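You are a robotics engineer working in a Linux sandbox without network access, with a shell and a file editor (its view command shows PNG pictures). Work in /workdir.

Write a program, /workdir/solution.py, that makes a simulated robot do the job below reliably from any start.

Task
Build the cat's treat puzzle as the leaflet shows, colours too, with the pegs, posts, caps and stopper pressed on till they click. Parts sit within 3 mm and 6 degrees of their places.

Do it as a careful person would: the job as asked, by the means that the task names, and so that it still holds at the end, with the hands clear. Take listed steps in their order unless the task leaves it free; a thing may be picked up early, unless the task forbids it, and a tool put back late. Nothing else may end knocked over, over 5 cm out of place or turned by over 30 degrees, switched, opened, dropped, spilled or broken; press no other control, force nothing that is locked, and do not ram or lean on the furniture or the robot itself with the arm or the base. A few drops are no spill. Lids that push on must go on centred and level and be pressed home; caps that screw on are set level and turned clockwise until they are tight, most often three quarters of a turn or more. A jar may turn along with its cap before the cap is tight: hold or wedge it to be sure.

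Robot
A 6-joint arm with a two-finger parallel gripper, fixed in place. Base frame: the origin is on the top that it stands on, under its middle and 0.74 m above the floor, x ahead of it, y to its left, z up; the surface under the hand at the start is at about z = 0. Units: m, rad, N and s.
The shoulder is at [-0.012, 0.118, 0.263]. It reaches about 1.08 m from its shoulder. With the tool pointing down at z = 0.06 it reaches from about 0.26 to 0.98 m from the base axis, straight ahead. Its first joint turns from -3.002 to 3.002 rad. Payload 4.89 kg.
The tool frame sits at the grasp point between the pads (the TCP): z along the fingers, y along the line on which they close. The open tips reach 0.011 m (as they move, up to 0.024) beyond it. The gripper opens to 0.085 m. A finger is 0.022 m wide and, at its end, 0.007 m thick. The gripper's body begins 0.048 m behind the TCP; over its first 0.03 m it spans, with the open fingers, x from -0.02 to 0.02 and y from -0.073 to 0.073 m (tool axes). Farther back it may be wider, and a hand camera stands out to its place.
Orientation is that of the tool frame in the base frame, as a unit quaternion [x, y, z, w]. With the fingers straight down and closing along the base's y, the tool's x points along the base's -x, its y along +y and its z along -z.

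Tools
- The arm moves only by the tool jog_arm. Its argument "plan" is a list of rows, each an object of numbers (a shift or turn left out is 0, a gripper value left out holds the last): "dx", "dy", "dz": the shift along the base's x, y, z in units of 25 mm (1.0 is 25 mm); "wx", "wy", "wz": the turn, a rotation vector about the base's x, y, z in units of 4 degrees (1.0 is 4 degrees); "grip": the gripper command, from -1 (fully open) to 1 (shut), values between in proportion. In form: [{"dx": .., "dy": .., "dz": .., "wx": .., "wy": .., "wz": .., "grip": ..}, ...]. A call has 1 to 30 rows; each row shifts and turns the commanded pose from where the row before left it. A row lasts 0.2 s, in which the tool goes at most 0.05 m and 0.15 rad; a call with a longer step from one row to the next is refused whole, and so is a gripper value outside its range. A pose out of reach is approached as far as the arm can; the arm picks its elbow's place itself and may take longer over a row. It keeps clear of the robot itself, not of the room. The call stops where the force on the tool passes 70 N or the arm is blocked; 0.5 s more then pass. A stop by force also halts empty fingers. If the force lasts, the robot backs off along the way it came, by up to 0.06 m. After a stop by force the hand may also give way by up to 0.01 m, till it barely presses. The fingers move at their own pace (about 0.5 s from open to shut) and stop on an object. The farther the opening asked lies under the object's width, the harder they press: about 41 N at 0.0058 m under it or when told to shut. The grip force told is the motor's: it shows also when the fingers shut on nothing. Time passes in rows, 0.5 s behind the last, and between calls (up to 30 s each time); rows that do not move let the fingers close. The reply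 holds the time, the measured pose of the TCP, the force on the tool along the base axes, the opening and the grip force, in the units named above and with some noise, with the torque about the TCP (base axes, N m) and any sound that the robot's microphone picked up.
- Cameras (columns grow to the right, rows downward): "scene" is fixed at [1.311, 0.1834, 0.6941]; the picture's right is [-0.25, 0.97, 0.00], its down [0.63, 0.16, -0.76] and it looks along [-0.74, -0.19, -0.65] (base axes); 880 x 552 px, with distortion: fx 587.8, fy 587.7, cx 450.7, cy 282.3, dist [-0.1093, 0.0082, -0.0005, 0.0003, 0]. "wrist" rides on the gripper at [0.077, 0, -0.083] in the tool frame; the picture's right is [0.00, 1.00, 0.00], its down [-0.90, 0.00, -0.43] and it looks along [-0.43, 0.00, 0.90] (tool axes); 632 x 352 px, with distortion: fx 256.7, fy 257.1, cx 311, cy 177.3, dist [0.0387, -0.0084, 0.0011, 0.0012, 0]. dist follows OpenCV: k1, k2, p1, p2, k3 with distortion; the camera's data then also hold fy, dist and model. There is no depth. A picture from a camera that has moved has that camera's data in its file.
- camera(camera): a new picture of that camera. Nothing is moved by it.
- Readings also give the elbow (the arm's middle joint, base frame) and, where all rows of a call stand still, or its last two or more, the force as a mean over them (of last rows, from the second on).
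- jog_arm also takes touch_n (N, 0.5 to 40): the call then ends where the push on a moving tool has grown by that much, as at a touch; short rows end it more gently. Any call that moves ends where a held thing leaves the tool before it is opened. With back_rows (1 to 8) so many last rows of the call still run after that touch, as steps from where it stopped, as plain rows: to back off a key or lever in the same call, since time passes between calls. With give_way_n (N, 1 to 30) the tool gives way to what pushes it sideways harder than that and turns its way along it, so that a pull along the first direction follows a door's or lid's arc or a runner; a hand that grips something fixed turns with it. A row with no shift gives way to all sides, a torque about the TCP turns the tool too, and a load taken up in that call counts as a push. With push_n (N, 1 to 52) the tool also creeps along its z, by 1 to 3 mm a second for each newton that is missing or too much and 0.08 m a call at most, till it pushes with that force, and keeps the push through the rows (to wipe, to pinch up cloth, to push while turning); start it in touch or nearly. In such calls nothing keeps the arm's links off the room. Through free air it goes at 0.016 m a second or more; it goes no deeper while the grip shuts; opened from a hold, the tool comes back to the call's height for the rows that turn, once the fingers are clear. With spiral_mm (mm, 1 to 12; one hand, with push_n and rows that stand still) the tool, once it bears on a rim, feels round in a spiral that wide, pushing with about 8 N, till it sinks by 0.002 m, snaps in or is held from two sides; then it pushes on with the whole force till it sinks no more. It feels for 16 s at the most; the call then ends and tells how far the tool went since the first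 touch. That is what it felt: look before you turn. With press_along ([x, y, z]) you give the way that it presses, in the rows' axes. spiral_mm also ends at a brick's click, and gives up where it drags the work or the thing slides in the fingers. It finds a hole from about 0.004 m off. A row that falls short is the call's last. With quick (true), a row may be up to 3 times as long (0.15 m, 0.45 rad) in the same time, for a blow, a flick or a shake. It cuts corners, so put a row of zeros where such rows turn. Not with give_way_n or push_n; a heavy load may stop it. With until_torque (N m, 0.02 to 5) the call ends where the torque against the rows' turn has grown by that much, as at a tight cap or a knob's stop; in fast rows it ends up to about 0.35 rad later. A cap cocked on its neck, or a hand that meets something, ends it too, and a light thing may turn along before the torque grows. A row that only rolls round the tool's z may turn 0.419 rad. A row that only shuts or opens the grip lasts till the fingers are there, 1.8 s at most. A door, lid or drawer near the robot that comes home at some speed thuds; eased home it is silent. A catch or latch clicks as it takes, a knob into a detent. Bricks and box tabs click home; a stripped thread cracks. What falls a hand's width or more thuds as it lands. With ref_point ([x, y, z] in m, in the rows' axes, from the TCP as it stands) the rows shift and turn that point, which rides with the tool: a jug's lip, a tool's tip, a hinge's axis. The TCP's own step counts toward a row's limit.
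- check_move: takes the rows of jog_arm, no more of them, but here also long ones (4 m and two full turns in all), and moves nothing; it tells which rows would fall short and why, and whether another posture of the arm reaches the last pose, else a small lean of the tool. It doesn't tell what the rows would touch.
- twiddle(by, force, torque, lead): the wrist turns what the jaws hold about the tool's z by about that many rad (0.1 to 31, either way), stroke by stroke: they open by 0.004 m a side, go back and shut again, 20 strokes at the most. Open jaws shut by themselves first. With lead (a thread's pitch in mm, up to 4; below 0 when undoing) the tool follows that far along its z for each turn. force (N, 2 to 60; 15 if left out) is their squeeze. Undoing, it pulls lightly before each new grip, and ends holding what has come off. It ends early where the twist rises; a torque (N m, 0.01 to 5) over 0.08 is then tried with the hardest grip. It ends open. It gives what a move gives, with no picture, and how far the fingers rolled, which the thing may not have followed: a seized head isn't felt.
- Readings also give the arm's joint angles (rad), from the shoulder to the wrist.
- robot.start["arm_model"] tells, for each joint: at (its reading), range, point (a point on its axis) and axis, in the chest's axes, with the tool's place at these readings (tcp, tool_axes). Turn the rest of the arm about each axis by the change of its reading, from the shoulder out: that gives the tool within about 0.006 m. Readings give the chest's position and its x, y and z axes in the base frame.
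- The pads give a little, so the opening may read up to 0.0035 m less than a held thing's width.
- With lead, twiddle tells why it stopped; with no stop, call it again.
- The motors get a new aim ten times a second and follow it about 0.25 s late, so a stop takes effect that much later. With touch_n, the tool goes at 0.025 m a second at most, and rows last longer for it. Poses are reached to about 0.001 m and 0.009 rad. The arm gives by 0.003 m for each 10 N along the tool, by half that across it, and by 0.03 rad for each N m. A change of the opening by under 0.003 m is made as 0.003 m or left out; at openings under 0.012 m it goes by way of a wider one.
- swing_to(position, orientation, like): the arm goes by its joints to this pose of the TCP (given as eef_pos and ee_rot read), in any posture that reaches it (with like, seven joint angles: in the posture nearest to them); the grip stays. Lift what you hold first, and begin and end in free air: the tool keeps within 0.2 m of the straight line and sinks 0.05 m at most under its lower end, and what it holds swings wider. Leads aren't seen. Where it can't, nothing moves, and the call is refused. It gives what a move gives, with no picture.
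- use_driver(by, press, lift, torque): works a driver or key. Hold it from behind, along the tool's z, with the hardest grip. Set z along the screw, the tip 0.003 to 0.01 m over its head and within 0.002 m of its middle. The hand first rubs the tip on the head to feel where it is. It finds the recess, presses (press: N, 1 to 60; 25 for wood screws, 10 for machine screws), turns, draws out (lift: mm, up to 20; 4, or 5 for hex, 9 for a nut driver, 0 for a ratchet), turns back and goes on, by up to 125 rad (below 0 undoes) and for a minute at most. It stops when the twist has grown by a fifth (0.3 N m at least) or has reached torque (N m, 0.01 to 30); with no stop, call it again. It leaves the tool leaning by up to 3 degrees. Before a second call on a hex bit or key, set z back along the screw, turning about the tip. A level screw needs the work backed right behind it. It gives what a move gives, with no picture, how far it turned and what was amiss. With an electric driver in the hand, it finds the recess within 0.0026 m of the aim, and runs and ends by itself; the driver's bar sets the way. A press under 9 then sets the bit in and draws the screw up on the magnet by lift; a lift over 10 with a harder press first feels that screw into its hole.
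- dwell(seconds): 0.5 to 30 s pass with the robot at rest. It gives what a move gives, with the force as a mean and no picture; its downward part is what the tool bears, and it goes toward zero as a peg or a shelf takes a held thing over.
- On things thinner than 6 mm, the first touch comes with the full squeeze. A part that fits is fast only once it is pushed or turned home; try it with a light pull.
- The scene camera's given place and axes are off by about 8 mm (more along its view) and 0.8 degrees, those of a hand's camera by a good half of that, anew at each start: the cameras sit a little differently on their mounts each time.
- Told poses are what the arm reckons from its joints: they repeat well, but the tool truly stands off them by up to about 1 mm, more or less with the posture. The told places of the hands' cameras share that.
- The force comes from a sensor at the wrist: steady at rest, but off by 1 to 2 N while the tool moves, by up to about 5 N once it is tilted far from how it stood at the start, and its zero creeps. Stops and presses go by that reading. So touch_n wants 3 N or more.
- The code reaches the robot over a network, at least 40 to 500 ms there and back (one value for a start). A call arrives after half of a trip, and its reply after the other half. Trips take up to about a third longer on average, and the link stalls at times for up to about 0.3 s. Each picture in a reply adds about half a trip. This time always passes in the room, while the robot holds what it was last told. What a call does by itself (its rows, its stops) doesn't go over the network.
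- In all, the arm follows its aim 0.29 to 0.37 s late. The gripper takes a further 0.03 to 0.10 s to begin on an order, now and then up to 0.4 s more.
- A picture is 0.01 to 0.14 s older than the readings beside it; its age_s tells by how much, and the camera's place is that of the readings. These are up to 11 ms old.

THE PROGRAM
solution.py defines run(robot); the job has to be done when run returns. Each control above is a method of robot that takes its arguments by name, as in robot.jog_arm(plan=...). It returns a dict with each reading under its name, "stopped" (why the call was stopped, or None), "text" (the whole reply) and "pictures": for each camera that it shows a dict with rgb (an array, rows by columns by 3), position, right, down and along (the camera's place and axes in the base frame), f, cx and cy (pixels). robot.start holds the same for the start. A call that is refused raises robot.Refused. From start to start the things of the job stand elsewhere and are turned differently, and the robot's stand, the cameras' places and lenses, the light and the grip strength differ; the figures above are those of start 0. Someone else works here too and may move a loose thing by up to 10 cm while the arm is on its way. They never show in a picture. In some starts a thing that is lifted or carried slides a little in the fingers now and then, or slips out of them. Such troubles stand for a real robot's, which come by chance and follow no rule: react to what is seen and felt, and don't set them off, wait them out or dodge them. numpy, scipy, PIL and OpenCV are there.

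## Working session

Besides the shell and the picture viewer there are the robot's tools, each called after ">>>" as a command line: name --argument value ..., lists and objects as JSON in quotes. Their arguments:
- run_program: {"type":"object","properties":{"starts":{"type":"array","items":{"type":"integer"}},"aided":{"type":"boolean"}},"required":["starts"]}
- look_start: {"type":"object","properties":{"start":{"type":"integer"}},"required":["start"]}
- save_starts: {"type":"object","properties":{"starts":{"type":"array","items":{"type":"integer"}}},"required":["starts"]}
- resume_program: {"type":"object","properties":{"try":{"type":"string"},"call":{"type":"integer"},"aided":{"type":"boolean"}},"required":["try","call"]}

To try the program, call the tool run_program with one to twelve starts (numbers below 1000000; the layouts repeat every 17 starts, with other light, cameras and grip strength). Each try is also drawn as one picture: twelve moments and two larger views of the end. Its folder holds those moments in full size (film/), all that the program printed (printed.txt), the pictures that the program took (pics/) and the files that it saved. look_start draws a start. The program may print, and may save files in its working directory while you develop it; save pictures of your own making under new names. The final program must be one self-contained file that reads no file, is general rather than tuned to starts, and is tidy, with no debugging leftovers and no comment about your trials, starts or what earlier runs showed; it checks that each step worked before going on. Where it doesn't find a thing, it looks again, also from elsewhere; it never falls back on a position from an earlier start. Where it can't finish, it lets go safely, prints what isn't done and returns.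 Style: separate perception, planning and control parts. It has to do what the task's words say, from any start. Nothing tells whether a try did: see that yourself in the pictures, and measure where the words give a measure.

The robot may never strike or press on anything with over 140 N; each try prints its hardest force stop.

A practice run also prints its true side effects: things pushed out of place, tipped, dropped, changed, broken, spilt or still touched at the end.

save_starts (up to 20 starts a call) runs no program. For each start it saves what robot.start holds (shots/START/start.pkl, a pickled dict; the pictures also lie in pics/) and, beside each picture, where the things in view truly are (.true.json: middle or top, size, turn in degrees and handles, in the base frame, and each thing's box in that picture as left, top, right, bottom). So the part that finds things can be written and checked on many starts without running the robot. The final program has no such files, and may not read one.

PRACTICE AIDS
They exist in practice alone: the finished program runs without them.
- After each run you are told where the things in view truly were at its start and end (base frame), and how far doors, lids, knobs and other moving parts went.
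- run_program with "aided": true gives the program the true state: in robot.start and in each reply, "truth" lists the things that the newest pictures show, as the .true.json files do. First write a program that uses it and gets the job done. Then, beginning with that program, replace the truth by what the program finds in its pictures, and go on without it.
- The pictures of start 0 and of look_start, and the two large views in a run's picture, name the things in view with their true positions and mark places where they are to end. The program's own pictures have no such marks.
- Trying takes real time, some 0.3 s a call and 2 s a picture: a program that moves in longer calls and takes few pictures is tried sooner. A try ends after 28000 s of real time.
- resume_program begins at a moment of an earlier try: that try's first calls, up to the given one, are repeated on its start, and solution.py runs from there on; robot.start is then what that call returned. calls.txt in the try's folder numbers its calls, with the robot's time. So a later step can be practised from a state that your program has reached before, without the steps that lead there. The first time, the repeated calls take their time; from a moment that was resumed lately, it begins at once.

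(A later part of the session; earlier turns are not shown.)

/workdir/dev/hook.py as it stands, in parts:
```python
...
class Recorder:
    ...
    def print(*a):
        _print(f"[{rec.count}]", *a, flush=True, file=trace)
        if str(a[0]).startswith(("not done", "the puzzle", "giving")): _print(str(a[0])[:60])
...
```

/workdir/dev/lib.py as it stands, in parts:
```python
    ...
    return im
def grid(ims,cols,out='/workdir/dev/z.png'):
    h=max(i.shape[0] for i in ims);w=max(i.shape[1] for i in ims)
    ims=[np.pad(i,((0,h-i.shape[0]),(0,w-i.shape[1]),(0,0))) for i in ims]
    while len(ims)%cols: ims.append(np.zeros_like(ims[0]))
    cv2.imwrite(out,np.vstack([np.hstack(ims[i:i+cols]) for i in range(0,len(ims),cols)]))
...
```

>>> run_program --starts '[301,302,303,304,305,306,307,308,309,310]' --aided false

```text
start 301: the program ran to its end; ended at 1499 s after 792 calls; force stops 0; side effects: none; picture: runs/025_start301/film.png
truly, at the start (base frame, m): cat puzzle board middle [0.46, -0.428, 0.011], turned 88.0 degrees; treat cup middle [0.547, -0.761, 0.035], turned 66.0 degrees; red cup cover middle [0.305, -0.756, 0.013], turned 30.0 degrees; treat cup middle [0.426, -0.817, 0.035], turned 159.0 degrees; yellow cup cover middle [0.362, -0.672, 0.031], turned -178.0 degrees; treat cup middle [0.458, -0.679, 0.035], turned 91.0 degrees; blue cup cover middle [0.318, -0.833, 0.02], turned -81.0 degrees; wavy fence middle [0.607, -0.095, 0.026], turned 86.0 degrees; wavy fence middle [0.558, -0.091, 0.026], turned 86.0 degrees; treat tube middle [0.494, -0.032, 0.05], turned 86.0 degrees; tall peg middle [0.586, -0.811, 0.036], turned 91.0 degrees; short peg middle [0.532, -0.812, 0.026], turned 91.0 degrees; tall peg middle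 [0.629, -0.741, 0.008], turned 7.0 degrees; short peg middle [0.624, -0.667, 0.009], turned -179.0 degrees; tall peg middle [0.531, -0.692, 0.036], turned 91.0 degrees; short peg middle [0.633, -0.625, 0.009], turned -2.0 degrees
truly, at the end (base frame, m): cat puzzle board middle [0.458, -0.428, 0.011], turned 89.0 degrees; treat cup middle [0.395, -0.489, 0.027], turned 66.0 degrees; red cup cover middle [0.394, -0.554, 0.05], turned 78.0 degrees; treat cup middle [0.397, -0.423, 0.027], turned -123.0 degrees; yellow cup cover middle [0.395, -0.488, 0.05], turned 165.0 degrees; treat cup middle [0.394, -0.554, 0.027], turned 78.0 degrees; blue cup cover middle [0.396, -0.422, 0.05], turned 27.0 degrees; wavy fence middle [0.486, -0.35, 0.03], turned 89.0 degrees; wavy fence middle [0.539, -0.352, 0.03], turned 89.0 degrees; treat tube middle [0.405, -0.322, 0.069], turned 88.0 degrees; tall peg middle [0.532, -0.522, 0.04], turned 138.0 degrees; short peg middle [0.478, -0.52, 0.03], turned 57.0 degrees; tall peg middle [0.479, -0.474, 0.04], turned -75.0 degrees; short peg middle [0.533, -0.476, 0.03], turned -49.0 degrees; tall peg middle [0.477, -0.567, 0.04], turned 73.0 degrees; short peg middle [0.531, -0.568, 0.03], turned -120.0 degrees
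setback: the short peg has moved
setback: there is no room to set the tall peg down
setback: there is no room to set the tall peg down
setback: there is no room to set the tall peg down
setback: there is no room to set the tall peg down
setback: there is no room to set the tall peg down
setback: there is no room to set the tall peg down
setback: there is no room to set the tall peg down
setback: there is no room to set the tall peg down
the puzzle is built

start 302: the program ran to its end; ended at 1782 s after 884 calls; force stops 0; side effects: none; picture: runs/025_start302/film.png
truly, at the start (base frame, m): cat puzzle board middle [0.479, -0.499, 0.011], turned -3.0 degrees; treat cup middle [0.13, -0.314, 0.025], turned 169.0 degrees; red cup cover middle [0.172, -0.377, 0.031], turned 0.0 degrees; treat cup middle [0.15, -0.448, 0.035], turned 30.0 degrees; yellow cup cover middle [0.215, -0.299, 0.013], turned 6.0 degrees; treat cup middle [0.254, -0.42, 0.035], turned 168.0 degrees; blue cup cover middle [0.099, -0.377, 0.031], turned 0.0 degrees; wavy fence middle [0.807, -0.604, 0.026], turned 1.0 degrees; wavy fence middle [0.807, -0.554, 0.026], turned 1.0 degrees; treat tube middle [0.889, -0.489, 0.05], turned 70.0 degrees; tall peg middle [0.112, -0.587, 0.036], turned 0.0 degrees; short peg middle [0.112, -0.533, 0.026], turned 0.0 degrees; tall peg middle [0.172, -0.533, 0.036], turned 0.0 degrees; short peg middle [0.172, -0.587, 0.026], turned 0.0 degrees; tall peg middle [0.232, -0.533, 0.036], turned 0.0 degrees; short peg middle [0.232, -0.587, 0.026], turned 0.0 degrees
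truly, at the end (base frame, m): cat puzzle board middle [0.479, -0.499, 0.011], turned -3.0 degrees; treat cup middle [0.486, -0.438, 0.027], turned 147.0 degrees; red cup cover middle [0.355, -0.431, 0.05], turned 57.0 degrees; treat cup middle [0.42, -0.434, 0.027], turned 26.0 degrees; yellow cup cover middle [0.42, -0.434, 0.05], turned 69.0 degrees; treat cup middle [0.354, -0.431, 0.027], turned 168.0 degrees; blue cup cover middle [0.487, -0.438, 0.05], turned 29.0 degrees; wavy fence middle [0.556, -0.529, 0.03], turned -3.0 degrees; wavy fence middle [0.553, -0.581, 0.03], turned -3.0 degrees; treat tube middle [0.587, -0.449, 0.069], turned -3.0 degrees; tall peg middle [0.432, -0.518, 0.04], turned -16.0 degrees; short peg middle [0.429, -0.572, 0.03], turned 47.0 degrees; tall peg middle [0.384, -0.57, 0.04], turned -14.0 degrees; short peg middle [0.386, -0.516, 0.03], turned -3.0 degrees; tall peg middle [0.34, -0.514, 0.041], turned 29.0 degrees; short peg middle [0.338, -0.568, 0.03], turned 18.0 degrees
setback: the cup at (-62, 62) mm on the board does not sit right
setback: the cup has moved
the puzzle is built

start 303: the program ran to its end; ended at 1390 s after 756 calls; force stops 0; side effects: none; picture: runs/025_start303/film.png
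truly, at the start (base frame, m): cat puzzle board middle [0.608, -0.071, 0.011], turned 45.0 degrees; treat cup middle [0.483, -0.337, 0.035], turned -6.0 degrees; red cup cover middle [0.275, -0.207, 0.031], turned 7.0 degrees; treat cup middle [0.346, -0.288, 0.035], turned 49.0 degrees; yellow cup cover middle [0.353, -0.168, 0.031], turned 22.0 degrees; treat cup middle [0.394, -0.234, 0.035], turned 49.0 degrees; blue cup cover middle [0.343, -0.371, 0.031], turned -151.0 degrees; wavy fence middle [0.937, 0.089, 0.026], turned 53.0 degrees; wavy fence middle [0.897, 0.119, 0.026], turned 53.0 degrees; treat tube middle [0.877, 0.203, 0.05], turned 53.0 degrees; tall peg middle [0.401, -0.417, 0.036], turned 49.0 degrees; short peg middle [0.581, -0.298, 0.009], turned 15.0 degrees; tall peg middle [0.4, -0.337, 0.036], turned 49.0 degrees; short peg middle [0.543, -0.271, 0.009], turned -55.0 degrees; tall peg middle [0.44, -0.292, 0.036], turned 49.0 degrees; short peg middle [0.552, -0.353, 0.009], turned -76.0 degrees
truly, at the end (base frame, m): cat puzzle board middle [0.608, -0.07, 0.011], turned 45.0 degrees; treat cup middle [0.52, -0.071, 0.027], turned 58.0 degrees; red cup cover middle [0.474, -0.116, 0.05], turned 74.0 degrees; treat cup middle [0.567, -0.024, 0.027], turned 148.0 degrees; yellow cup cover middle [0.52, -0.07, 0.05], turned 59.0 degrees; treat cup middle [0.474, -0.117, 0.027], turned 81.0 degrees; blue cup cover middle [0.566, -0.023, 0.05], turned -105.0 degrees; wavy fence middle [0.682, -0.034, 0.03], turned 45.0 degrees; wavy fence middle [0.718, -0.07, 0.03], turned 45.0 degrees; treat tube middle [0.642, 0.044, 0.069], turned 45.0 degrees; tall peg middle [0.591, -0.119, 0.04], turned 94.0 degrees; short peg middle [0.558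, -0.151, 0.031], turned -133.0 degrees; tall peg middle [0.597, -0.189, 0.04], turned 112.0 degrees; short peg middle [0.629, -0.157, 0.03], turned -61.0 degrees; tall peg middle [0.526, -0.184, 0.04], turned 54.0 degrees; short peg middle [0.564, -0.222, 0.03], turned 15.0 degrees
setback: the fingers did not get hold of the short peg
setback: the short peg has moved
setback: the short peg is not where it was
the puzzle is built

start 304: the program ran to its end; ended at 1563 s after 779 calls; force stops 0; side effects: none; picture: runs/025_start304/film.png
truly, at the start (base frame, m): cat puzzle board middle [0.608, -0.071, 0.011], turned 45.0 degrees; treat cup middle [0.335, -0.327, 0.035], turned -51.0 degrees; red cup cover middle [0.312, -0.218, 0.031], turned 46.0 degrees; treat cup middle [0.371, -0.276, 0.035], turned 46.0 degrees; yellow cup cover middle [0.363, -0.166, 0.031], turned 46.0 degrees; treat cup middle [0.432, -0.201, 0.035], turned -155.0 degrees; blue cup cover middle [0.26, -0.27, 0.031], turned 46.0 degrees; wavy fence middle [0.93, 0.073, 0.026], turned 44.0 degrees; wavy fence middle [0.895, 0.11, 0.026], turned 44.0 degrees; treat tube middle [0.874, 0.203, 0.05], turned 78.0 degrees; tall peg middle [0.42, -0.408, 0.036], turned 46.0 degrees; short peg middle [0.381, -0.37, 0.026], turned 46.0 degrees; tall peg middle [0.423, -0.327, 0.036], turned 46.0 degrees; short peg middle [0.553, -0.35, 0.009], turned -109.0 degrees; tall peg middle [0.526, -0.259, 0.008], turned 28.0 degrees; short peg middle [0.504, -0.322, 0.026], turned 46.0 degrees
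truly, at the end (base frame, m): cat puzzle board middle [0.608, -0.071, 0.011], turned 45.0 degrees; treat cup middle [0.568, -0.024, 0.027], turned -33.0 degrees; red cup cover middle [0.472, -0.118, 0.05], turned 43.0 degrees; treat cup middle [0.521, -0.071, 0.027], turned 43.0 degrees; yellow cup cover middle [0.521, -0.072, 0.05], turned 42.0 degrees; treat cup middle [0.473, -0.118, 0.027], turned -130.0 degrees; blue cup cover middle [0.567, -0.024, 0.05], turned 51.0 degrees; wavy fence middle [0.682, -0.034, 0.03], turned 45.0 degrees; wavy fence middle [0.719, -0.071, 0.03], turned 45.0 degrees; treat tube middle [0.643, 0.044, 0.069], turned 45.0 degrees; tall peg middle [0.591, -0.119, 0.04], turned 35.0 degrees; short peg middle [0.629, -0.157, 0.03], turned 23.0 degrees; tall peg middle [0.526, -0.184, 0.04], turned 94.0 degrees; short peg middle [0.564, -0.222, 0.03], turned -165.0 degrees; tall peg middle [0.597, -0.19, 0.04], turned -175.0 degrees; short peg middle [0.559, -0.151, 0.03], turned 38.0 degrees
the puzzle is built

start 305: the program ran to its end; ended at 1884 s after 900 calls; force stops 0; side effects: none; picture: runs/025_start305/film.png
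truly, at the start (base frame, m): cat puzzle board middle [0.476, -0.485, 0.011], turned -172.0 degrees; treat cup middle [0.092, -0.441, 0.035], turned 82.0 degrees; red cup cover middle [0.155, -0.364, 0.031], turned -116.0 degrees; treat cup middle [0.172, -0.46, 0.035], turned 0.0 degrees; yellow cup cover middle [0.215, -0.295, 0.013], turned -178.0 degrees; treat cup middle [0.245, -0.41, 0.035], turned -83.0 degrees; blue cup cover middle [0.078, -0.318, 0.02], turned 175.0 degrees; wavy fence middle [0.807, -0.596, 0.026], turned 3.0 degrees; wavy fence middle [0.805, -0.547, 0.026], turned 3.0 degrees; treat tube middle [0.857, -0.477, 0.05], turned 3.0 degrees; tall peg middle [0.112, -0.587, 0.036], turned 0.0 degrees; short peg middle [0.172, -0.533, 0.026], turned 103.0 degrees; tall peg middle [0.16, -0.627, 0.008], turned -72.0 degrees; short peg middle [0.172, -0.587, 0.026], turned 0.0 degrees; tall peg middle [0.232, -0.533, 0.036], turned 0.0 degrees; short peg middle [0.213, -0.649, 0.009], turned -74.0 degrees
truly, at the end (base frame, m): cat puzzle board middle [0.477, -0.485, 0.011], turned -172.0 degrees; treat cup middle [0.613, -0.528, 0.027], turned 70.0 degrees; red cup cover middle [0.612, -0.528, 0.05], turned -67.0 degrees; treat cup middle [0.547, -0.538, 0.027], turned 68.0 degrees; yellow cup cover middle [0.548, -0.537, 0.05], turned 154.0 degrees; treat cup middle [0.482, -0.547, 0.027], turned -23.0 degrees; blue cup cover middle [0.484, -0.547, 0.05], turned -82.0 degrees; wavy fence middle [0.396, -0.471, 0.03], turned -172.0 degrees; wavy fence middle [0.388, -0.42, 0.03], turned 9.0 degrees; treat tube middle [0.382, -0.556, 0.069], turned 9.0 degrees; tall peg middle [0.557, -0.397, 0.04], turned 57.0 degrees; short peg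 middle [0.602, -0.39, 0.03], turned 34.0 degrees; tall peg middle [0.61, -0.443, 0.04], turned -171.0 degrees; short peg middle [0.564, -0.45, 0.03], turned 39.0 degrees; tall peg middle [0.519, -0.457, 0.04], turned 7.0 degrees; short peg middle [0.511, -0.403, 0.03], turned -108.0 degrees
the red cover has slipped out
setback: the hand is empty
the short peg has slipped out
setback: the hand is empty
the puzzle is built

start 306: the program ran to its end; ended at 1402 s after 704 calls; force stops 0; side effects: none; picture: runs/025_start306/film.png
truly, at the start (base frame, m): cat puzzle board middle [0.608, -0.071, 0.011], turned 45.0 degrees; treat cup middle [0.307, -0.33, 0.035], turned 46.0 degrees; red cup cover middle [0.262, -0.158, 0.013], turned 115.0 degrees; treat cup middle [0.346, -0.285, 0.035], turned 145.0 degrees; yellow cup cover middle [0.382, -0.088, 0.013], turned -140.0 degrees; treat cup middle [0.414, -0.208, 0.035], turned -72.0 degrees; blue cup cover middle [0.212, -0.21, 0.013], turned -176.0 degrees; wavy fence middle [0.902, 0.072, 0.026], turned 45.0 degrees; wavy fence middle [0.866, 0.107, 0.026], turned 45.0 degrees; treat tube middle [0.866, 0.209, 0.05], turned 31.0 degrees; tall peg middle [0.544, -0.36, 0.008], turned -70.0 degrees; short peg middle [0.369, -0.371, 0.026], turned 46.0 degrees; tall peg middle [0.41, -0.327, 0.036], turned 46.0 degrees; short peg middle [0.449, -0.365, 0.026], turned 46.0 degrees; tall peg middle [0.452, -0.284, 0.036], turned 46.0 degrees; short peg middle [0.491, -0.321, 0.026], turned 46.0 degrees
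truly, at the end (base frame, m): cat puzzle board middle [0.609, -0.069, 0.011], turned 45.0 degrees; treat cup middle [0.569, -0.022, 0.027], turned 149.0 degrees; red cup cover middle [0.474, -0.116, 0.05], turned 119.0 degrees; treat cup middle [0.522, -0.069, 0.027], turned 142.0 degrees; yellow cup cover middle [0.522, -0.069, 0.05], turned -89.0 degrees; treat cup middle [0.475, -0.115, 0.027], turned -72.0 degrees; blue cup cover middle [0.568, -0.022, 0.05], turned -176.0 degrees; wavy fence middle [0.683, -0.033, 0.03], turned 45.0 degrees; wavy fence middle [0.72, -0.07, 0.03], turned 45.0 degrees; treat tube middle [0.645, 0.044, 0.069], turned 45.0 degrees; tall peg middle [0.597, -0.188, 0.04], turned 0.0 degrees; short peg middle [0.63, -0.156, 0.03], turned 73.0 degrees; tall peg middle [0.592, -0.117, 0.04], turned 123.0 degrees; short peg middle [0.559, -0.15, 0.03], turned 49.0 degrees; tall peg middle [0.527, -0.182, 0.04], turned 80.0 degrees; short peg middle [0.564, -0.22, 0.03], turned 80.0 degrees
setback: the yellow cover has moved
setback: the yellow cover is not where it was
the puzzle is built

start 307: the program ran to its end; ended at 1424 s after 733 calls; force stops 0; side effects: none; picture: runs/025_start307/film.png
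truly, at the start (base frame, m): cat puzzle board middle [0.375, -0.434, 0.011], turned 2.0 degrees; treat cup middle [-0.001, -0.41, 0.035], turned 0.0 degrees; red cup cover middle [0.072, -0.327, 0.031], turned 0.0 degrees; treat cup middle [0.077, -0.428, 0.035], turned -60.0 degrees; yellow cup cover middle [0.141, -0.311, 0.031], turned -141.0 degrees; treat cup middle [0.145, -0.41, 0.035], turned 0.0 degrees; blue cup cover middle [-0.001, -0.327, 0.031], turned 0.0 degrees; wavy fence middle [0.703, -0.547, 0.026], turned 0.0 degrees; wavy fence middle [0.703, -0.497, 0.026], turned 0.0 degrees; treat tube middle [0.771, -0.407, 0.05], turned 179.0 degrees; tall peg middle [0.012, -0.537, 0.036], turned 0.0 degrees; short peg middle [0.012, -0.483, 0.026], turned 0.0 degrees; tall peg middle [0.016, -0.588, 0.008], turned -105.0 degrees; short peg middle [0.072, -0.537, 0.026], turned 0.0 degrees; tall peg middle [0.132, -0.483, 0.036], turned 0.0 degrees; short peg middle [0.072, -0.483, 0.026], turned 76.0 degrees
truly, at the end (base frame, m): cat puzzle board middle [0.372, -0.434, 0.011], turned 3.0 degrees; treat cup middle [0.373, -0.373, 0.027], turned -109.0 degrees; red cup cover middle [0.241, -0.38, 0.05], turned 49.0 degrees; treat cup middle [0.307, -0.376, 0.027], turned 14.0 degrees; yellow cup cover middle [0.306, -0.377, 0.05], turned -136.0 degrees; treat cup middle [0.241, -0.379, 0.027], turned 30.0 degrees; blue cup cover middle [0.373, -0.372, 0.05], turned -51.0 degrees; wavy fence middle [0.451, -0.457, 0.03], turned 3.0 degrees; wavy fence middle [0.453, -0.509, 0.03], turned 3.0 degrees; treat tube middle [0.473, -0.374, 0.069], turned -177.0 degrees; tall peg middle [0.327, -0.46, 0.04], turned 87.0 degrees; short peg middle [0.329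, -0.513, 0.03], turned 48.0 degrees; tall peg middle [0.283, -0.515, 0.04], turned -132.0 degrees; short peg middle [0.237, -0.517, 0.03], turned 22.0 degrees; tall peg middle [0.235, -0.463, 0.04], turned 2.0 degrees; short peg middle [0.281, -0.461, 0.03], turned 113.0 degrees
setback: the cap has moved
setback: the cap is not where it was
the puzzle is built

start 308: the program ran to its end; ended at 1431 s after 762 calls; force stops 0; side effects: none; picture: runs/025_start308/film.png
truly, at the start (base frame, m): cat puzzle board middle [0.492, -0.438, 0.011], turned 2.0 degrees; treat cup middle [0.099, -0.46, 0.035], turned 0.0 degrees; red cup cover middle [0.172, -0.377, 0.031], turned 0.0 degrees; treat cup middle [0.172, -0.46, 0.035], turned 0.0 degrees; yellow cup cover middle [0.245, -0.377, 0.031], turned 0.0 degrees; treat cup middle [0.245, -0.46, 0.035], turned 0.0 degrees; blue cup cover middle [0.105, -0.321, 0.021], turned -50.0 degrees; wavy fence middle [0.788, -0.587, 0.026], turned 0.0 degrees; wavy fence middle [0.788, -0.537, 0.026], turned 0.0 degrees; treat tube middle [0.883, -0.459, 0.05], turned 154.0 degrees; tall peg middle [0.112, -0.587, 0.036], turned 0.0 degrees; short peg middle [0.112, -0.533, 0.026], turned 0.0 degrees; tall peg middle [0.293, -0.597, 0.008], turned -169.0 degrees; short peg middle [0.162, -0.627, 0.009], turned 7.0 degrees; tall peg middle [0.232, -0.533, 0.036], turned 0.0 degrees; short peg middle [0.232, -0.587, 0.026], turned 0.0 degrees
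truly, at the end (base frame, m): cat puzzle board middle [0.491, -0.439, 0.011], turned 1.0 degrees; treat cup middle [0.494, -0.378, 0.027], turned 88.0 degrees; red cup cover middle [0.362, -0.381, 0.05], turned 52.0 degrees; treat cup middle [0.428, -0.379, 0.027], turned 45.0 degrees; yellow cup cover middle [0.428, -0.379, 0.05], turned 39.0 degrees; treat cup middle [0.362, -0.381, 0.027], turned 37.0 degrees; blue cup cover middle [0.494, -0.378, 0.05], turned -119.0 degrees; wavy fence middle [0.569, -0.463, 0.03], turned 1.0 degrees; wavy fence middle [0.572, -0.515, 0.03], turned 2.0 degrees; treat tube middle [0.596, -0.381, 0.069], turned -179.0 degrees; tall peg middle [0.401, -0.517, 0.04], turned 42.0 degrees; short peg middle [0.4, -0.463, 0.03], turned 6.0 degrees; tall peg middle [0.446, -0.462, 0.04], turned -85.0 degrees; short peg middle [0.447, -0.516, 0.03], turned -147.0 degrees; tall peg middle [0.354, -0.465, 0.04], turned -3.0 degrees; short peg middle [0.355, -0.519, 0.03], turned 31.0 degrees
setback: the cap has moved
setback: the cap is not where it was
the puzzle is built

start 309: the program ran to its end; ended at 1715 s after 908 calls; force stops 0; side effects: none; picture: runs/025_start309/film.png
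truly, at the start (base frame, m): cat puzzle board middle [0.492, -0.448, 0.011], turned 1.0 degrees; treat cup middle [0.103, -0.441, 0.035], turned 4.0 degrees; red cup cover middle [0.172, -0.277, 0.013], turned 83.0 degrees; treat cup middle [0.169, -0.527, 0.035], turned 36.0 degrees; yellow cup cover middle [0.245, -0.377, 0.031], turned 0.0 degrees; treat cup middle [0.245, -0.46, 0.035], turned 0.0 degrees; blue cup cover middle [0.078, -0.609, 0.031], turned 98.0 degrees; wavy fence middle [0.796, -0.602, 0.026], turned 1.0 degrees; wavy fence middle [0.795, -0.552, 0.026], turned 1.0 degrees; treat tube middle [0.848, -0.484, 0.05], turned 1.0 degrees; tall peg middle [0.283, -0.628, 0.008], turned -53.0 degrees; short peg middle [0.112, -0.533, 0.026], turned 0.0 degrees; tall peg middle [0.186, -0.637, 0.008], turned -80.0 degrees; short peg middle [0.09, -0.318, 0.009], turned -115.0 degrees; tall peg middle [0.232, -0.533, 0.036], turned 0.0 degrees; short peg middle [0.232, -0.587, 0.026], turned 0.0 degrees
truly, at the end (base frame, m): cat puzzle board middle [0.493, -0.448, 0.011], turned 1.0 degrees; treat cup middle [0.496, -0.386, 0.027], turned 58.0 degrees; red cup cover middle [0.364, -0.387, 0.05], turned 134.0 degrees; treat cup middle [0.43, -0.387, 0.027], turned 51.0 degrees; yellow cup cover middle [0.43, -0.387, 0.05], turned 46.0 degrees; treat cup middle [0.364, -0.388, 0.027], turned 33.0 degrees; blue cup cover middle [0.496, -0.386, 0.05], turned 95.0 degrees; wavy fence middle [0.571, -0.473, 0.03], turned 1.0 degrees; wavy fence middle [0.571, -0.525, 0.03], turned 1.0 degrees; treat tube middle [0.597, -0.391, 0.069], turned 1.0 degrees; tall peg middle [0.401, -0.525, 0.04], turned 149.0 degrees; short peg middle [0.401, -0.471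, 0.03], turned 61.0 degrees; tall peg middle [0.355, -0.472, 0.04], turned 150.0 degrees; short peg middle [0.447, -0.524, 0.03], turned -14.0 degrees; tall peg middle [0.447, -0.47, 0.04], turned 7.0 degrees; short peg middle [0.355, -0.526, 0.03], turned 2.0 degrees
the puzzle is built

start 310: the program ran to its end; ended at 1477 s after 753 calls; force stops 0; side effects: none; picture: runs/025_start310/film.png
truly, at the start (base frame, m): cat puzzle board middle [0.583, -0.031, 0.011], turned 49.0 degrees; treat cup middle [0.211, -0.232, 0.017], turned 174.0 degrees; red cup cover middle [0.241, -0.156, 0.013], turned 78.0 degrees; treat cup middle [0.376, -0.274, 0.035], turned 45.0 degrees; yellow cup cover middle [0.369, -0.164, 0.031], turned 45.0 degrees; treat cup middle [0.428, -0.223, 0.035], turned 45.0 degrees; blue cup cover middle [0.266, -0.267, 0.031], turned 45.0 degrees; wavy fence middle [0.915, 0.086, 0.026], turned 46.0 degrees; wavy fence middle [0.879, 0.12, 0.026], turned 46.0 degrees; treat tube middle [0.985, 0.155, 0.05], turned -46.0 degrees; tall peg middle [0.424, -0.407, 0.036], turned 45.0 degrees; short peg middle [0.385, -0.368, 0.026], turned 45.0 degrees; tall peg middle [0.428, -0.326, 0.036], turned 45.0 degrees; short peg middle [0.43, -0.464, 0.009], turned 24.0 degrees; tall peg middle [0.47, -0.284, 0.036], turned 45.0 degrees; short peg middle [0.494, -0.393, 0.009], turned -43.0 degrees
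truly, at the end (base frame, m): cat puzzle board middle [0.583, -0.03, 0.011], turned 49.0 degrees; treat cup middle [0.54, 0.014, 0.027], turned -123.0 degrees; red cup cover middle [0.452, -0.087, 0.05], turned 155.0 degrees; treat cup middle [0.496, -0.036, 0.027], turned 92.0 degrees; yellow cup cover middle [0.495, -0.036, 0.05], turned 66.0 degrees; treat cup middle [0.452, -0.086, 0.027], turned 49.0 degrees; blue cup cover middle [0.539, 0.014, 0.05], turned 120.0 degrees; wavy fence middle [0.654, 0.011, 0.03], turned 49.0 degrees; wavy fence middle [0.693, -0.023, 0.03], turned 49.0 degrees; treat tube middle [0.61, 0.086, 0.069], turned -132.0 degrees; tall peg middle [0.569, -0.079, 0.04], turned 158.0 degrees; short peg middle [0.539, -0.114, 0.03], turned 45.0 degrees; tall peg middle [0.579, -0.15, 0.04], turned 34.0 degrees; short peg middle [0.61, -0.115, 0.03], turned -160.0 degrees; tall peg middle [0.508, -0.148, 0.04], turned 50.0 degrees; short peg middle [0.549, -0.184, 0.03], turned 173.0 degrees
the puzzle is built
```

```bash
cd /workdir && md5sum solution.py; ls runs/025_start301 runs/025_start301/film; ls runs/025_start301/pics | wc -l; head -5 runs/025_start301/calls.txt; cat dev/audit.py; cat dev/hook.py; cat dev/pics.py
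```

```text
1b1a2343337353073391fbb7f9d8d56b  solution.py
runs/025_start301:
calls.txt
film
film.png
pics
printed.txt
solution.py

runs/025_start301/film:
00_0s.png
01_66s.png
02_148s.png
03_273s.png
04_396s.png
05_611s.png
06_700s.png
07_887s.png
08_986s.png
09_1226s.png
10_1316s.png
11_1499s.png
356
1 1.8 s jog_arm
2 1.9 s camera
3 7.3 s jog_arm
4 7.4 s camera
5 10.4 s jog_arm
import glob,pickle,sys,collections,numpy as np
for run_ in sys.argv[1:]:
    H=collections.defaultdict(list);i=-1;hard=[];pan=9
    for p in sorted(glob.glob(run_+'/log*.pkl')):
        with open(p,'rb') as f:
            while True:
                try: n,a,r=pickle.load(f)
                except Exception: break
                i+=1
                if isinstance(r,dict):
                    if r.get('heard'): H[str(r['heard'])[:30]].append(i)
                    if r.get('stopped') and 'touch_n' not in a and 'spiral_mm' not in a: hard.append((i,str(r['stopped'])[:70]))
                    if 'joint angles' in r: pan=min(pan,r['joint angles'][0])
    print(run_[5:],'pan %.2f'%pan,{k:(len(v) if k=='snap' else v) for k,v in H.items()},hard)


import pickle, time, traceback
class Recorder:
    def __init__(self, robot):
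        self.robot, self.Refused, self.start = robot, robot.Refused, robot.start
        self.file, self.count, self.waited, self.t0 = open("log00.pkl", "wb"), 0, 0.0, time.time()
        self.save("start", {}, robot.start)
    def save(self, name, args, reply):
        if isinstance(reply, dict):
            reply = dict(reply)
            reply["pictures"] = {c: {**p, "rgb": cv2.imencode(".png", p["rgb"], [cv2.IMWRITE_PNG_COMPRESSION, 1])[1]} for c, p in (reply.get("pictures") or {}).items()}
        pickle.dump((name, args, reply), self.file); self.file.flush()
        if self.file.tell() > 30e6:
            self.file = open("log%02d.pkl" % (int(self.file.name[3:5]) + 1), "wb")
    def __getattr__(self, name):
        def call(**args):
            t = time.time(); self.count += 1
            try:
                reply = getattr(self.robot, name)(**args)
            except self.robot.Refused as e:
                self.save(name, args, "refused " + str(e)); print("REFUSED", name, e); raise
            self.waited += time.time() - t
            self.save(name, args, reply)
            return reply
        return call
_run, _print = run, print
def run(robot):
    global print
    rec = Recorder(robot)
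    trace = open("trace.txt", "w")
    def print(*a):
        _print(f"[{rec.count}]", *a, flush=True, file=trace)
        if str(a[0]).startswith(("not done", "the puzzle", "giving")): _print(str(a[0])[:60])
    np.set_printoptions(suppress=True, linewidth=160, precision=2)
    try:
        _run(rec)
    except Exception:
        _print(traceback.format_exc()[-500:]); _print(traceback.format_exc(), file=trace, flush=True)
    _print(f"calls {rec.count} real {time.time()-rec.t0:.0f}s waited {rec.waited:.0f}s began {time.strftime('%H:%M:%S', time.gmtime(rec.t0))}")

_fin, _sur = Builder.finish, Surveyor.map_parts
def map_parts(self, *a):
    if not hasattr(self, "first"): self.first = Thing(LEAFLET, self.table.leaflet.pose.copy())
    return _sur(self, *a)
def finish(self):
    _fin(self)
    s = self.surveyor
    if s.face_leaflet(self.table.leaflet.pose): _print("leaflet %.0f mm %.0f deg" % (np.linalg.norm(self.table.leaflet.centre - s.first.centre) * 1e3, gap(self.table.leaflet.pose, s.first.pose)[1] / DEG))
Builder.finish, Surveyor.map_parts = finish, map_parts
exec(open('/workdir/dev/lib.py').read())
# usage: pics.py RUN cols scale call call ...   (a-b = all wrist pictures in that range)
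L=load_log(sys.argv[1]);cols,k=int(sys.argv[2]),float(sys.argv[3]);ims=[]
for a in sys.argv[4:]:
    lo,hi=(a.split('-')*2)[:2]
    for i in range(int(lo),int(hi)+1):
        n,_,r=L[i]
        if n=='camera' and isinstance(r,dict):
            for c,p in r['pictures'].items():
                if c=='wrist' or lo==hi:
                    ims.append(label(cv2.resize(cv2.imdecode(p['rgb'],1)[:,:,::-1],None,fx=k,fy=k,interpolation=cv2.INTER_AREA if k<1 else cv2.INTER_CUBIC),i))
grid(ims,cols);print(len(ims))
```

View /workdir/runs/025_start301/film.png

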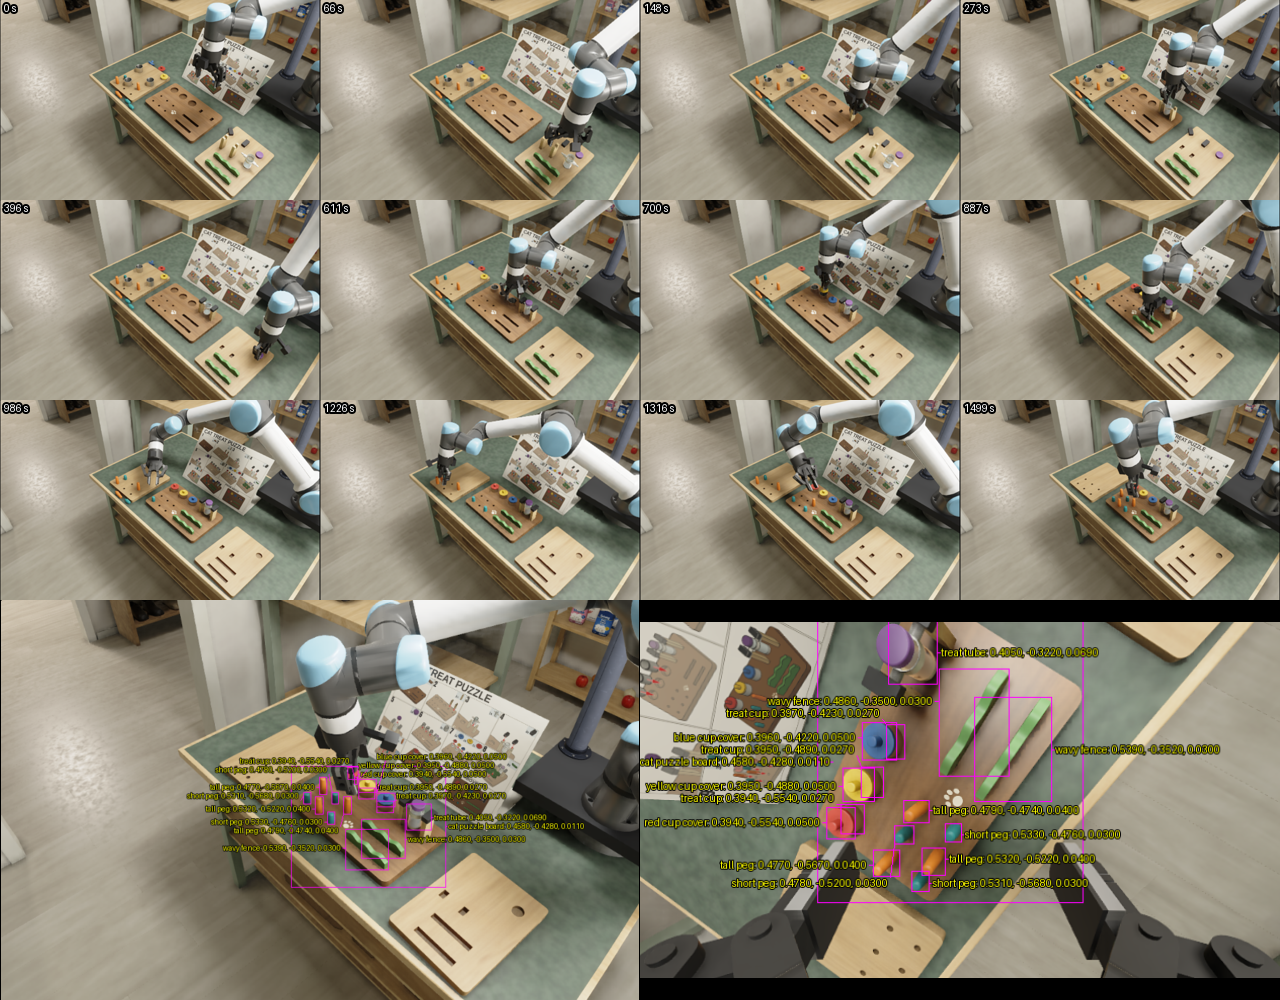

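```bash
cd /workdir && ls runs/025_start301/pics | tail -5; awk '$2>930' runs/025_start301/calls.txt | awk '{printf "%s:%s%s ", $1, substr($4,1,1), ($4=="camera"?"("int($2)")":"")} END{print ""}' | fold -w 200; cat runs/025_start301/pics/$(ls runs/025_start301/pics | grep json | tail -1) | head -c 700
```

```text
835_wrist.png
837_wrist.json
837_wrist.png
839_wrist.json
839_wrist.png
487:j 488:c(931) 489:j 490:c(933) 491:j 492:j 493:j 494:j 495:c(944) 496:j 497:j 498:j 499:c 500:j 501:j 502:j 503:j 504:j 505:j 506:j 507:c(969) 508:j 509:j 510:j 511:j 512:j 513:j 514:j 515:j 516:j 
517:c(986) 518:j 519:j 520:c(990) 521:j 522:c(993) 523:j 524:c(995) 525:j 526:c(998) 527:j 528:c(1000) 529:j 530:j 531:j 532:j 533:c(1010) 534:j 535:j 536:j 537:j 538:j 539:j 540:c(1034) 541:j 542:j 5
43:j 544:j 545:j 546:c(1043) 547:j 548:j 549:c(1046) 550:j 551:c(1049) 552:j 553:c(1053) 554:j 555:j 556:j 557:j 558:c(1065) 559:j 560:j 561:j 562:c 563:j 564:j 565:j 566:j 567:j 568:j 569:j 570:c(108
9) 571:j 572:j 573:j 574:j 575:j 576:j 577:j 578:j 579:j 580:j 581:c(1106) 582:j 583:j 584:c(1110) 585:j 586:c(1114) 587:j 588:c(1117) 589:j 590:c(1121) 591:j 592:c(1123) 593:j 594:j 595:j 596:c(1133)
 597:j 598:j 599:j 600:j 601:j 602:j 603:j 604:j 605:j 606:c(1149) 607:j 608:c(1151) 609:j 610:c(1153) 611:j 612:c(1156) 613:c(1158) 614:j 615:c(1162) 616:j 617:c(1166) 618:j 619:c(1168) 620:j 621:c(1
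170) 622:j 623:c(1175) 624:j 625:c(1180) 626:j 627:c(1183) 628:j 629:c(1185) 630:j 631:c(1189) 632:j 633:c(1193) 634:j 635:c(1196) 636:j 637:c(1198) 638:j 639:j 640:j 641:j 642:c(1208) 643:j 644:j 645
:j 646:j 647:j 648:j 649:j 650:j 651:c(1238) 652:j 653:j 654:j 655:j 656:j 657:c(1247) 658:j 659:j 660:c(1250) 661:j 662:c(1252) 663:j 664:c(1257) 665:j 666:j 667:c 668:j 669:j 670:j 671:c(1269) 672:j
 673:j 674:j 675:j 676:j 677:j 678:j 679:j 680:j 681:j 682:j 683:c(1296) 684:j 685:j 686:j 687:j 688:j 689:j 690:j 691:j 692:j 693:j 694:j 695:c(1315) 696:j 697:j 698:c(1319) 699:j 700:c(1323) 701:j 7
02:j 703:j 704:j 705:c(1331) 706:j 707:j 708:j 709:j 710:j 711:j 712:c(1347) 713:j 714:j 715:j 716:j 717:j 718:j 719:j 720:j 721:j 722:j 723:c(1364) 724:j 725:j 726:c(1368) 727:j 728:c(1372) 729:j 730
:j 731:j 732:j 733:c(1382) 734:j 735:j 736:j 737:j 738:j 739:j 740:j 741:c(1406) 742:j 743:j 744:j 745:j 746:j 747:j 748:j 749:j 750:j 751:j 752:c(1424) 753:j 754:j 755:c(1428) 756:j 757:c(1433) 758:j
 759:j 760:j 761:j 762:j 763:j 764:c(1444) 765:j 766:j 767:j 768:j 769:j 770:j 771:j 772:c(1467) 773:j 774:j 775:j 776:j 777:j 778:j 779:j 780:j 781:j 782:j 783:j 784:j 785:c(1487) 786:j 787:c(1489) 7
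88:j 789:c(1493) 790:j 791:c(1495) 792:j 
{"position": [0.5394, -0.3199, 0.3049], "right": [0.8359, 0.4842, -0.2584], "down": [0.5416, -0.8044, 0.2444], "along": [-0.0895, -0.3443, -0.9346], "f": 256.7, "cx": 311.0, "cy": 177.3, "fy": 257.1, "dist": [0.0387, -0.0084, 0.0011, 0.0012, 0], "model": "radial", "age_s": 0.014}
```

```bash
cd /workdir && cat > dev/rawpics.py <<'E'
import sys,glob,cv2,numpy as np
# usage: rawpics.py RUN cols scale a-b   (camera calls a..b of a run made without the hook)
run,cols,k=sys.argv[1],int(sys.argv[2]),float(sys.argv[3]);lo,hi=map(int,sys.argv[4].split('-'))
calls=[l.split() for l in open(run+'/calls.txt')]
cams=[(int(c[0]),float(c[1])) for c in calls if c[3]=='camera']
files=sorted(glob.glob(run+'/pics/*.png'))
files=[f for f in files if not f.split('/')[-1].startswith('000_')]
assert len(files)==len(cams),(len(files),len(cams))
ims=[]
for (i,t),f in zip(cams,files):
    if lo<=i<=hi and 'wrist' in f:
        im=cv2.resize(cv2.imread(f),None,fx=k,fy=k,interpolation=cv2.INTER_AREA)
        cv2.putText(im,f'{i} {t:.0f}s',(4,16),0,0.5,(0,255,255),2);ims.append(im)
while len(ims)%cols: ims.append(np.zeros_like(ims[0]))
cv2.imwrite('dev/z.png',np.vstack([np.hstack(ims[i:i+cols]) for i in range(0,len(ims),cols)]));print(len(ims))
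E
python dev/rawpics.py runs/025_start301 5 0.55 517-712
```

```text
45
```

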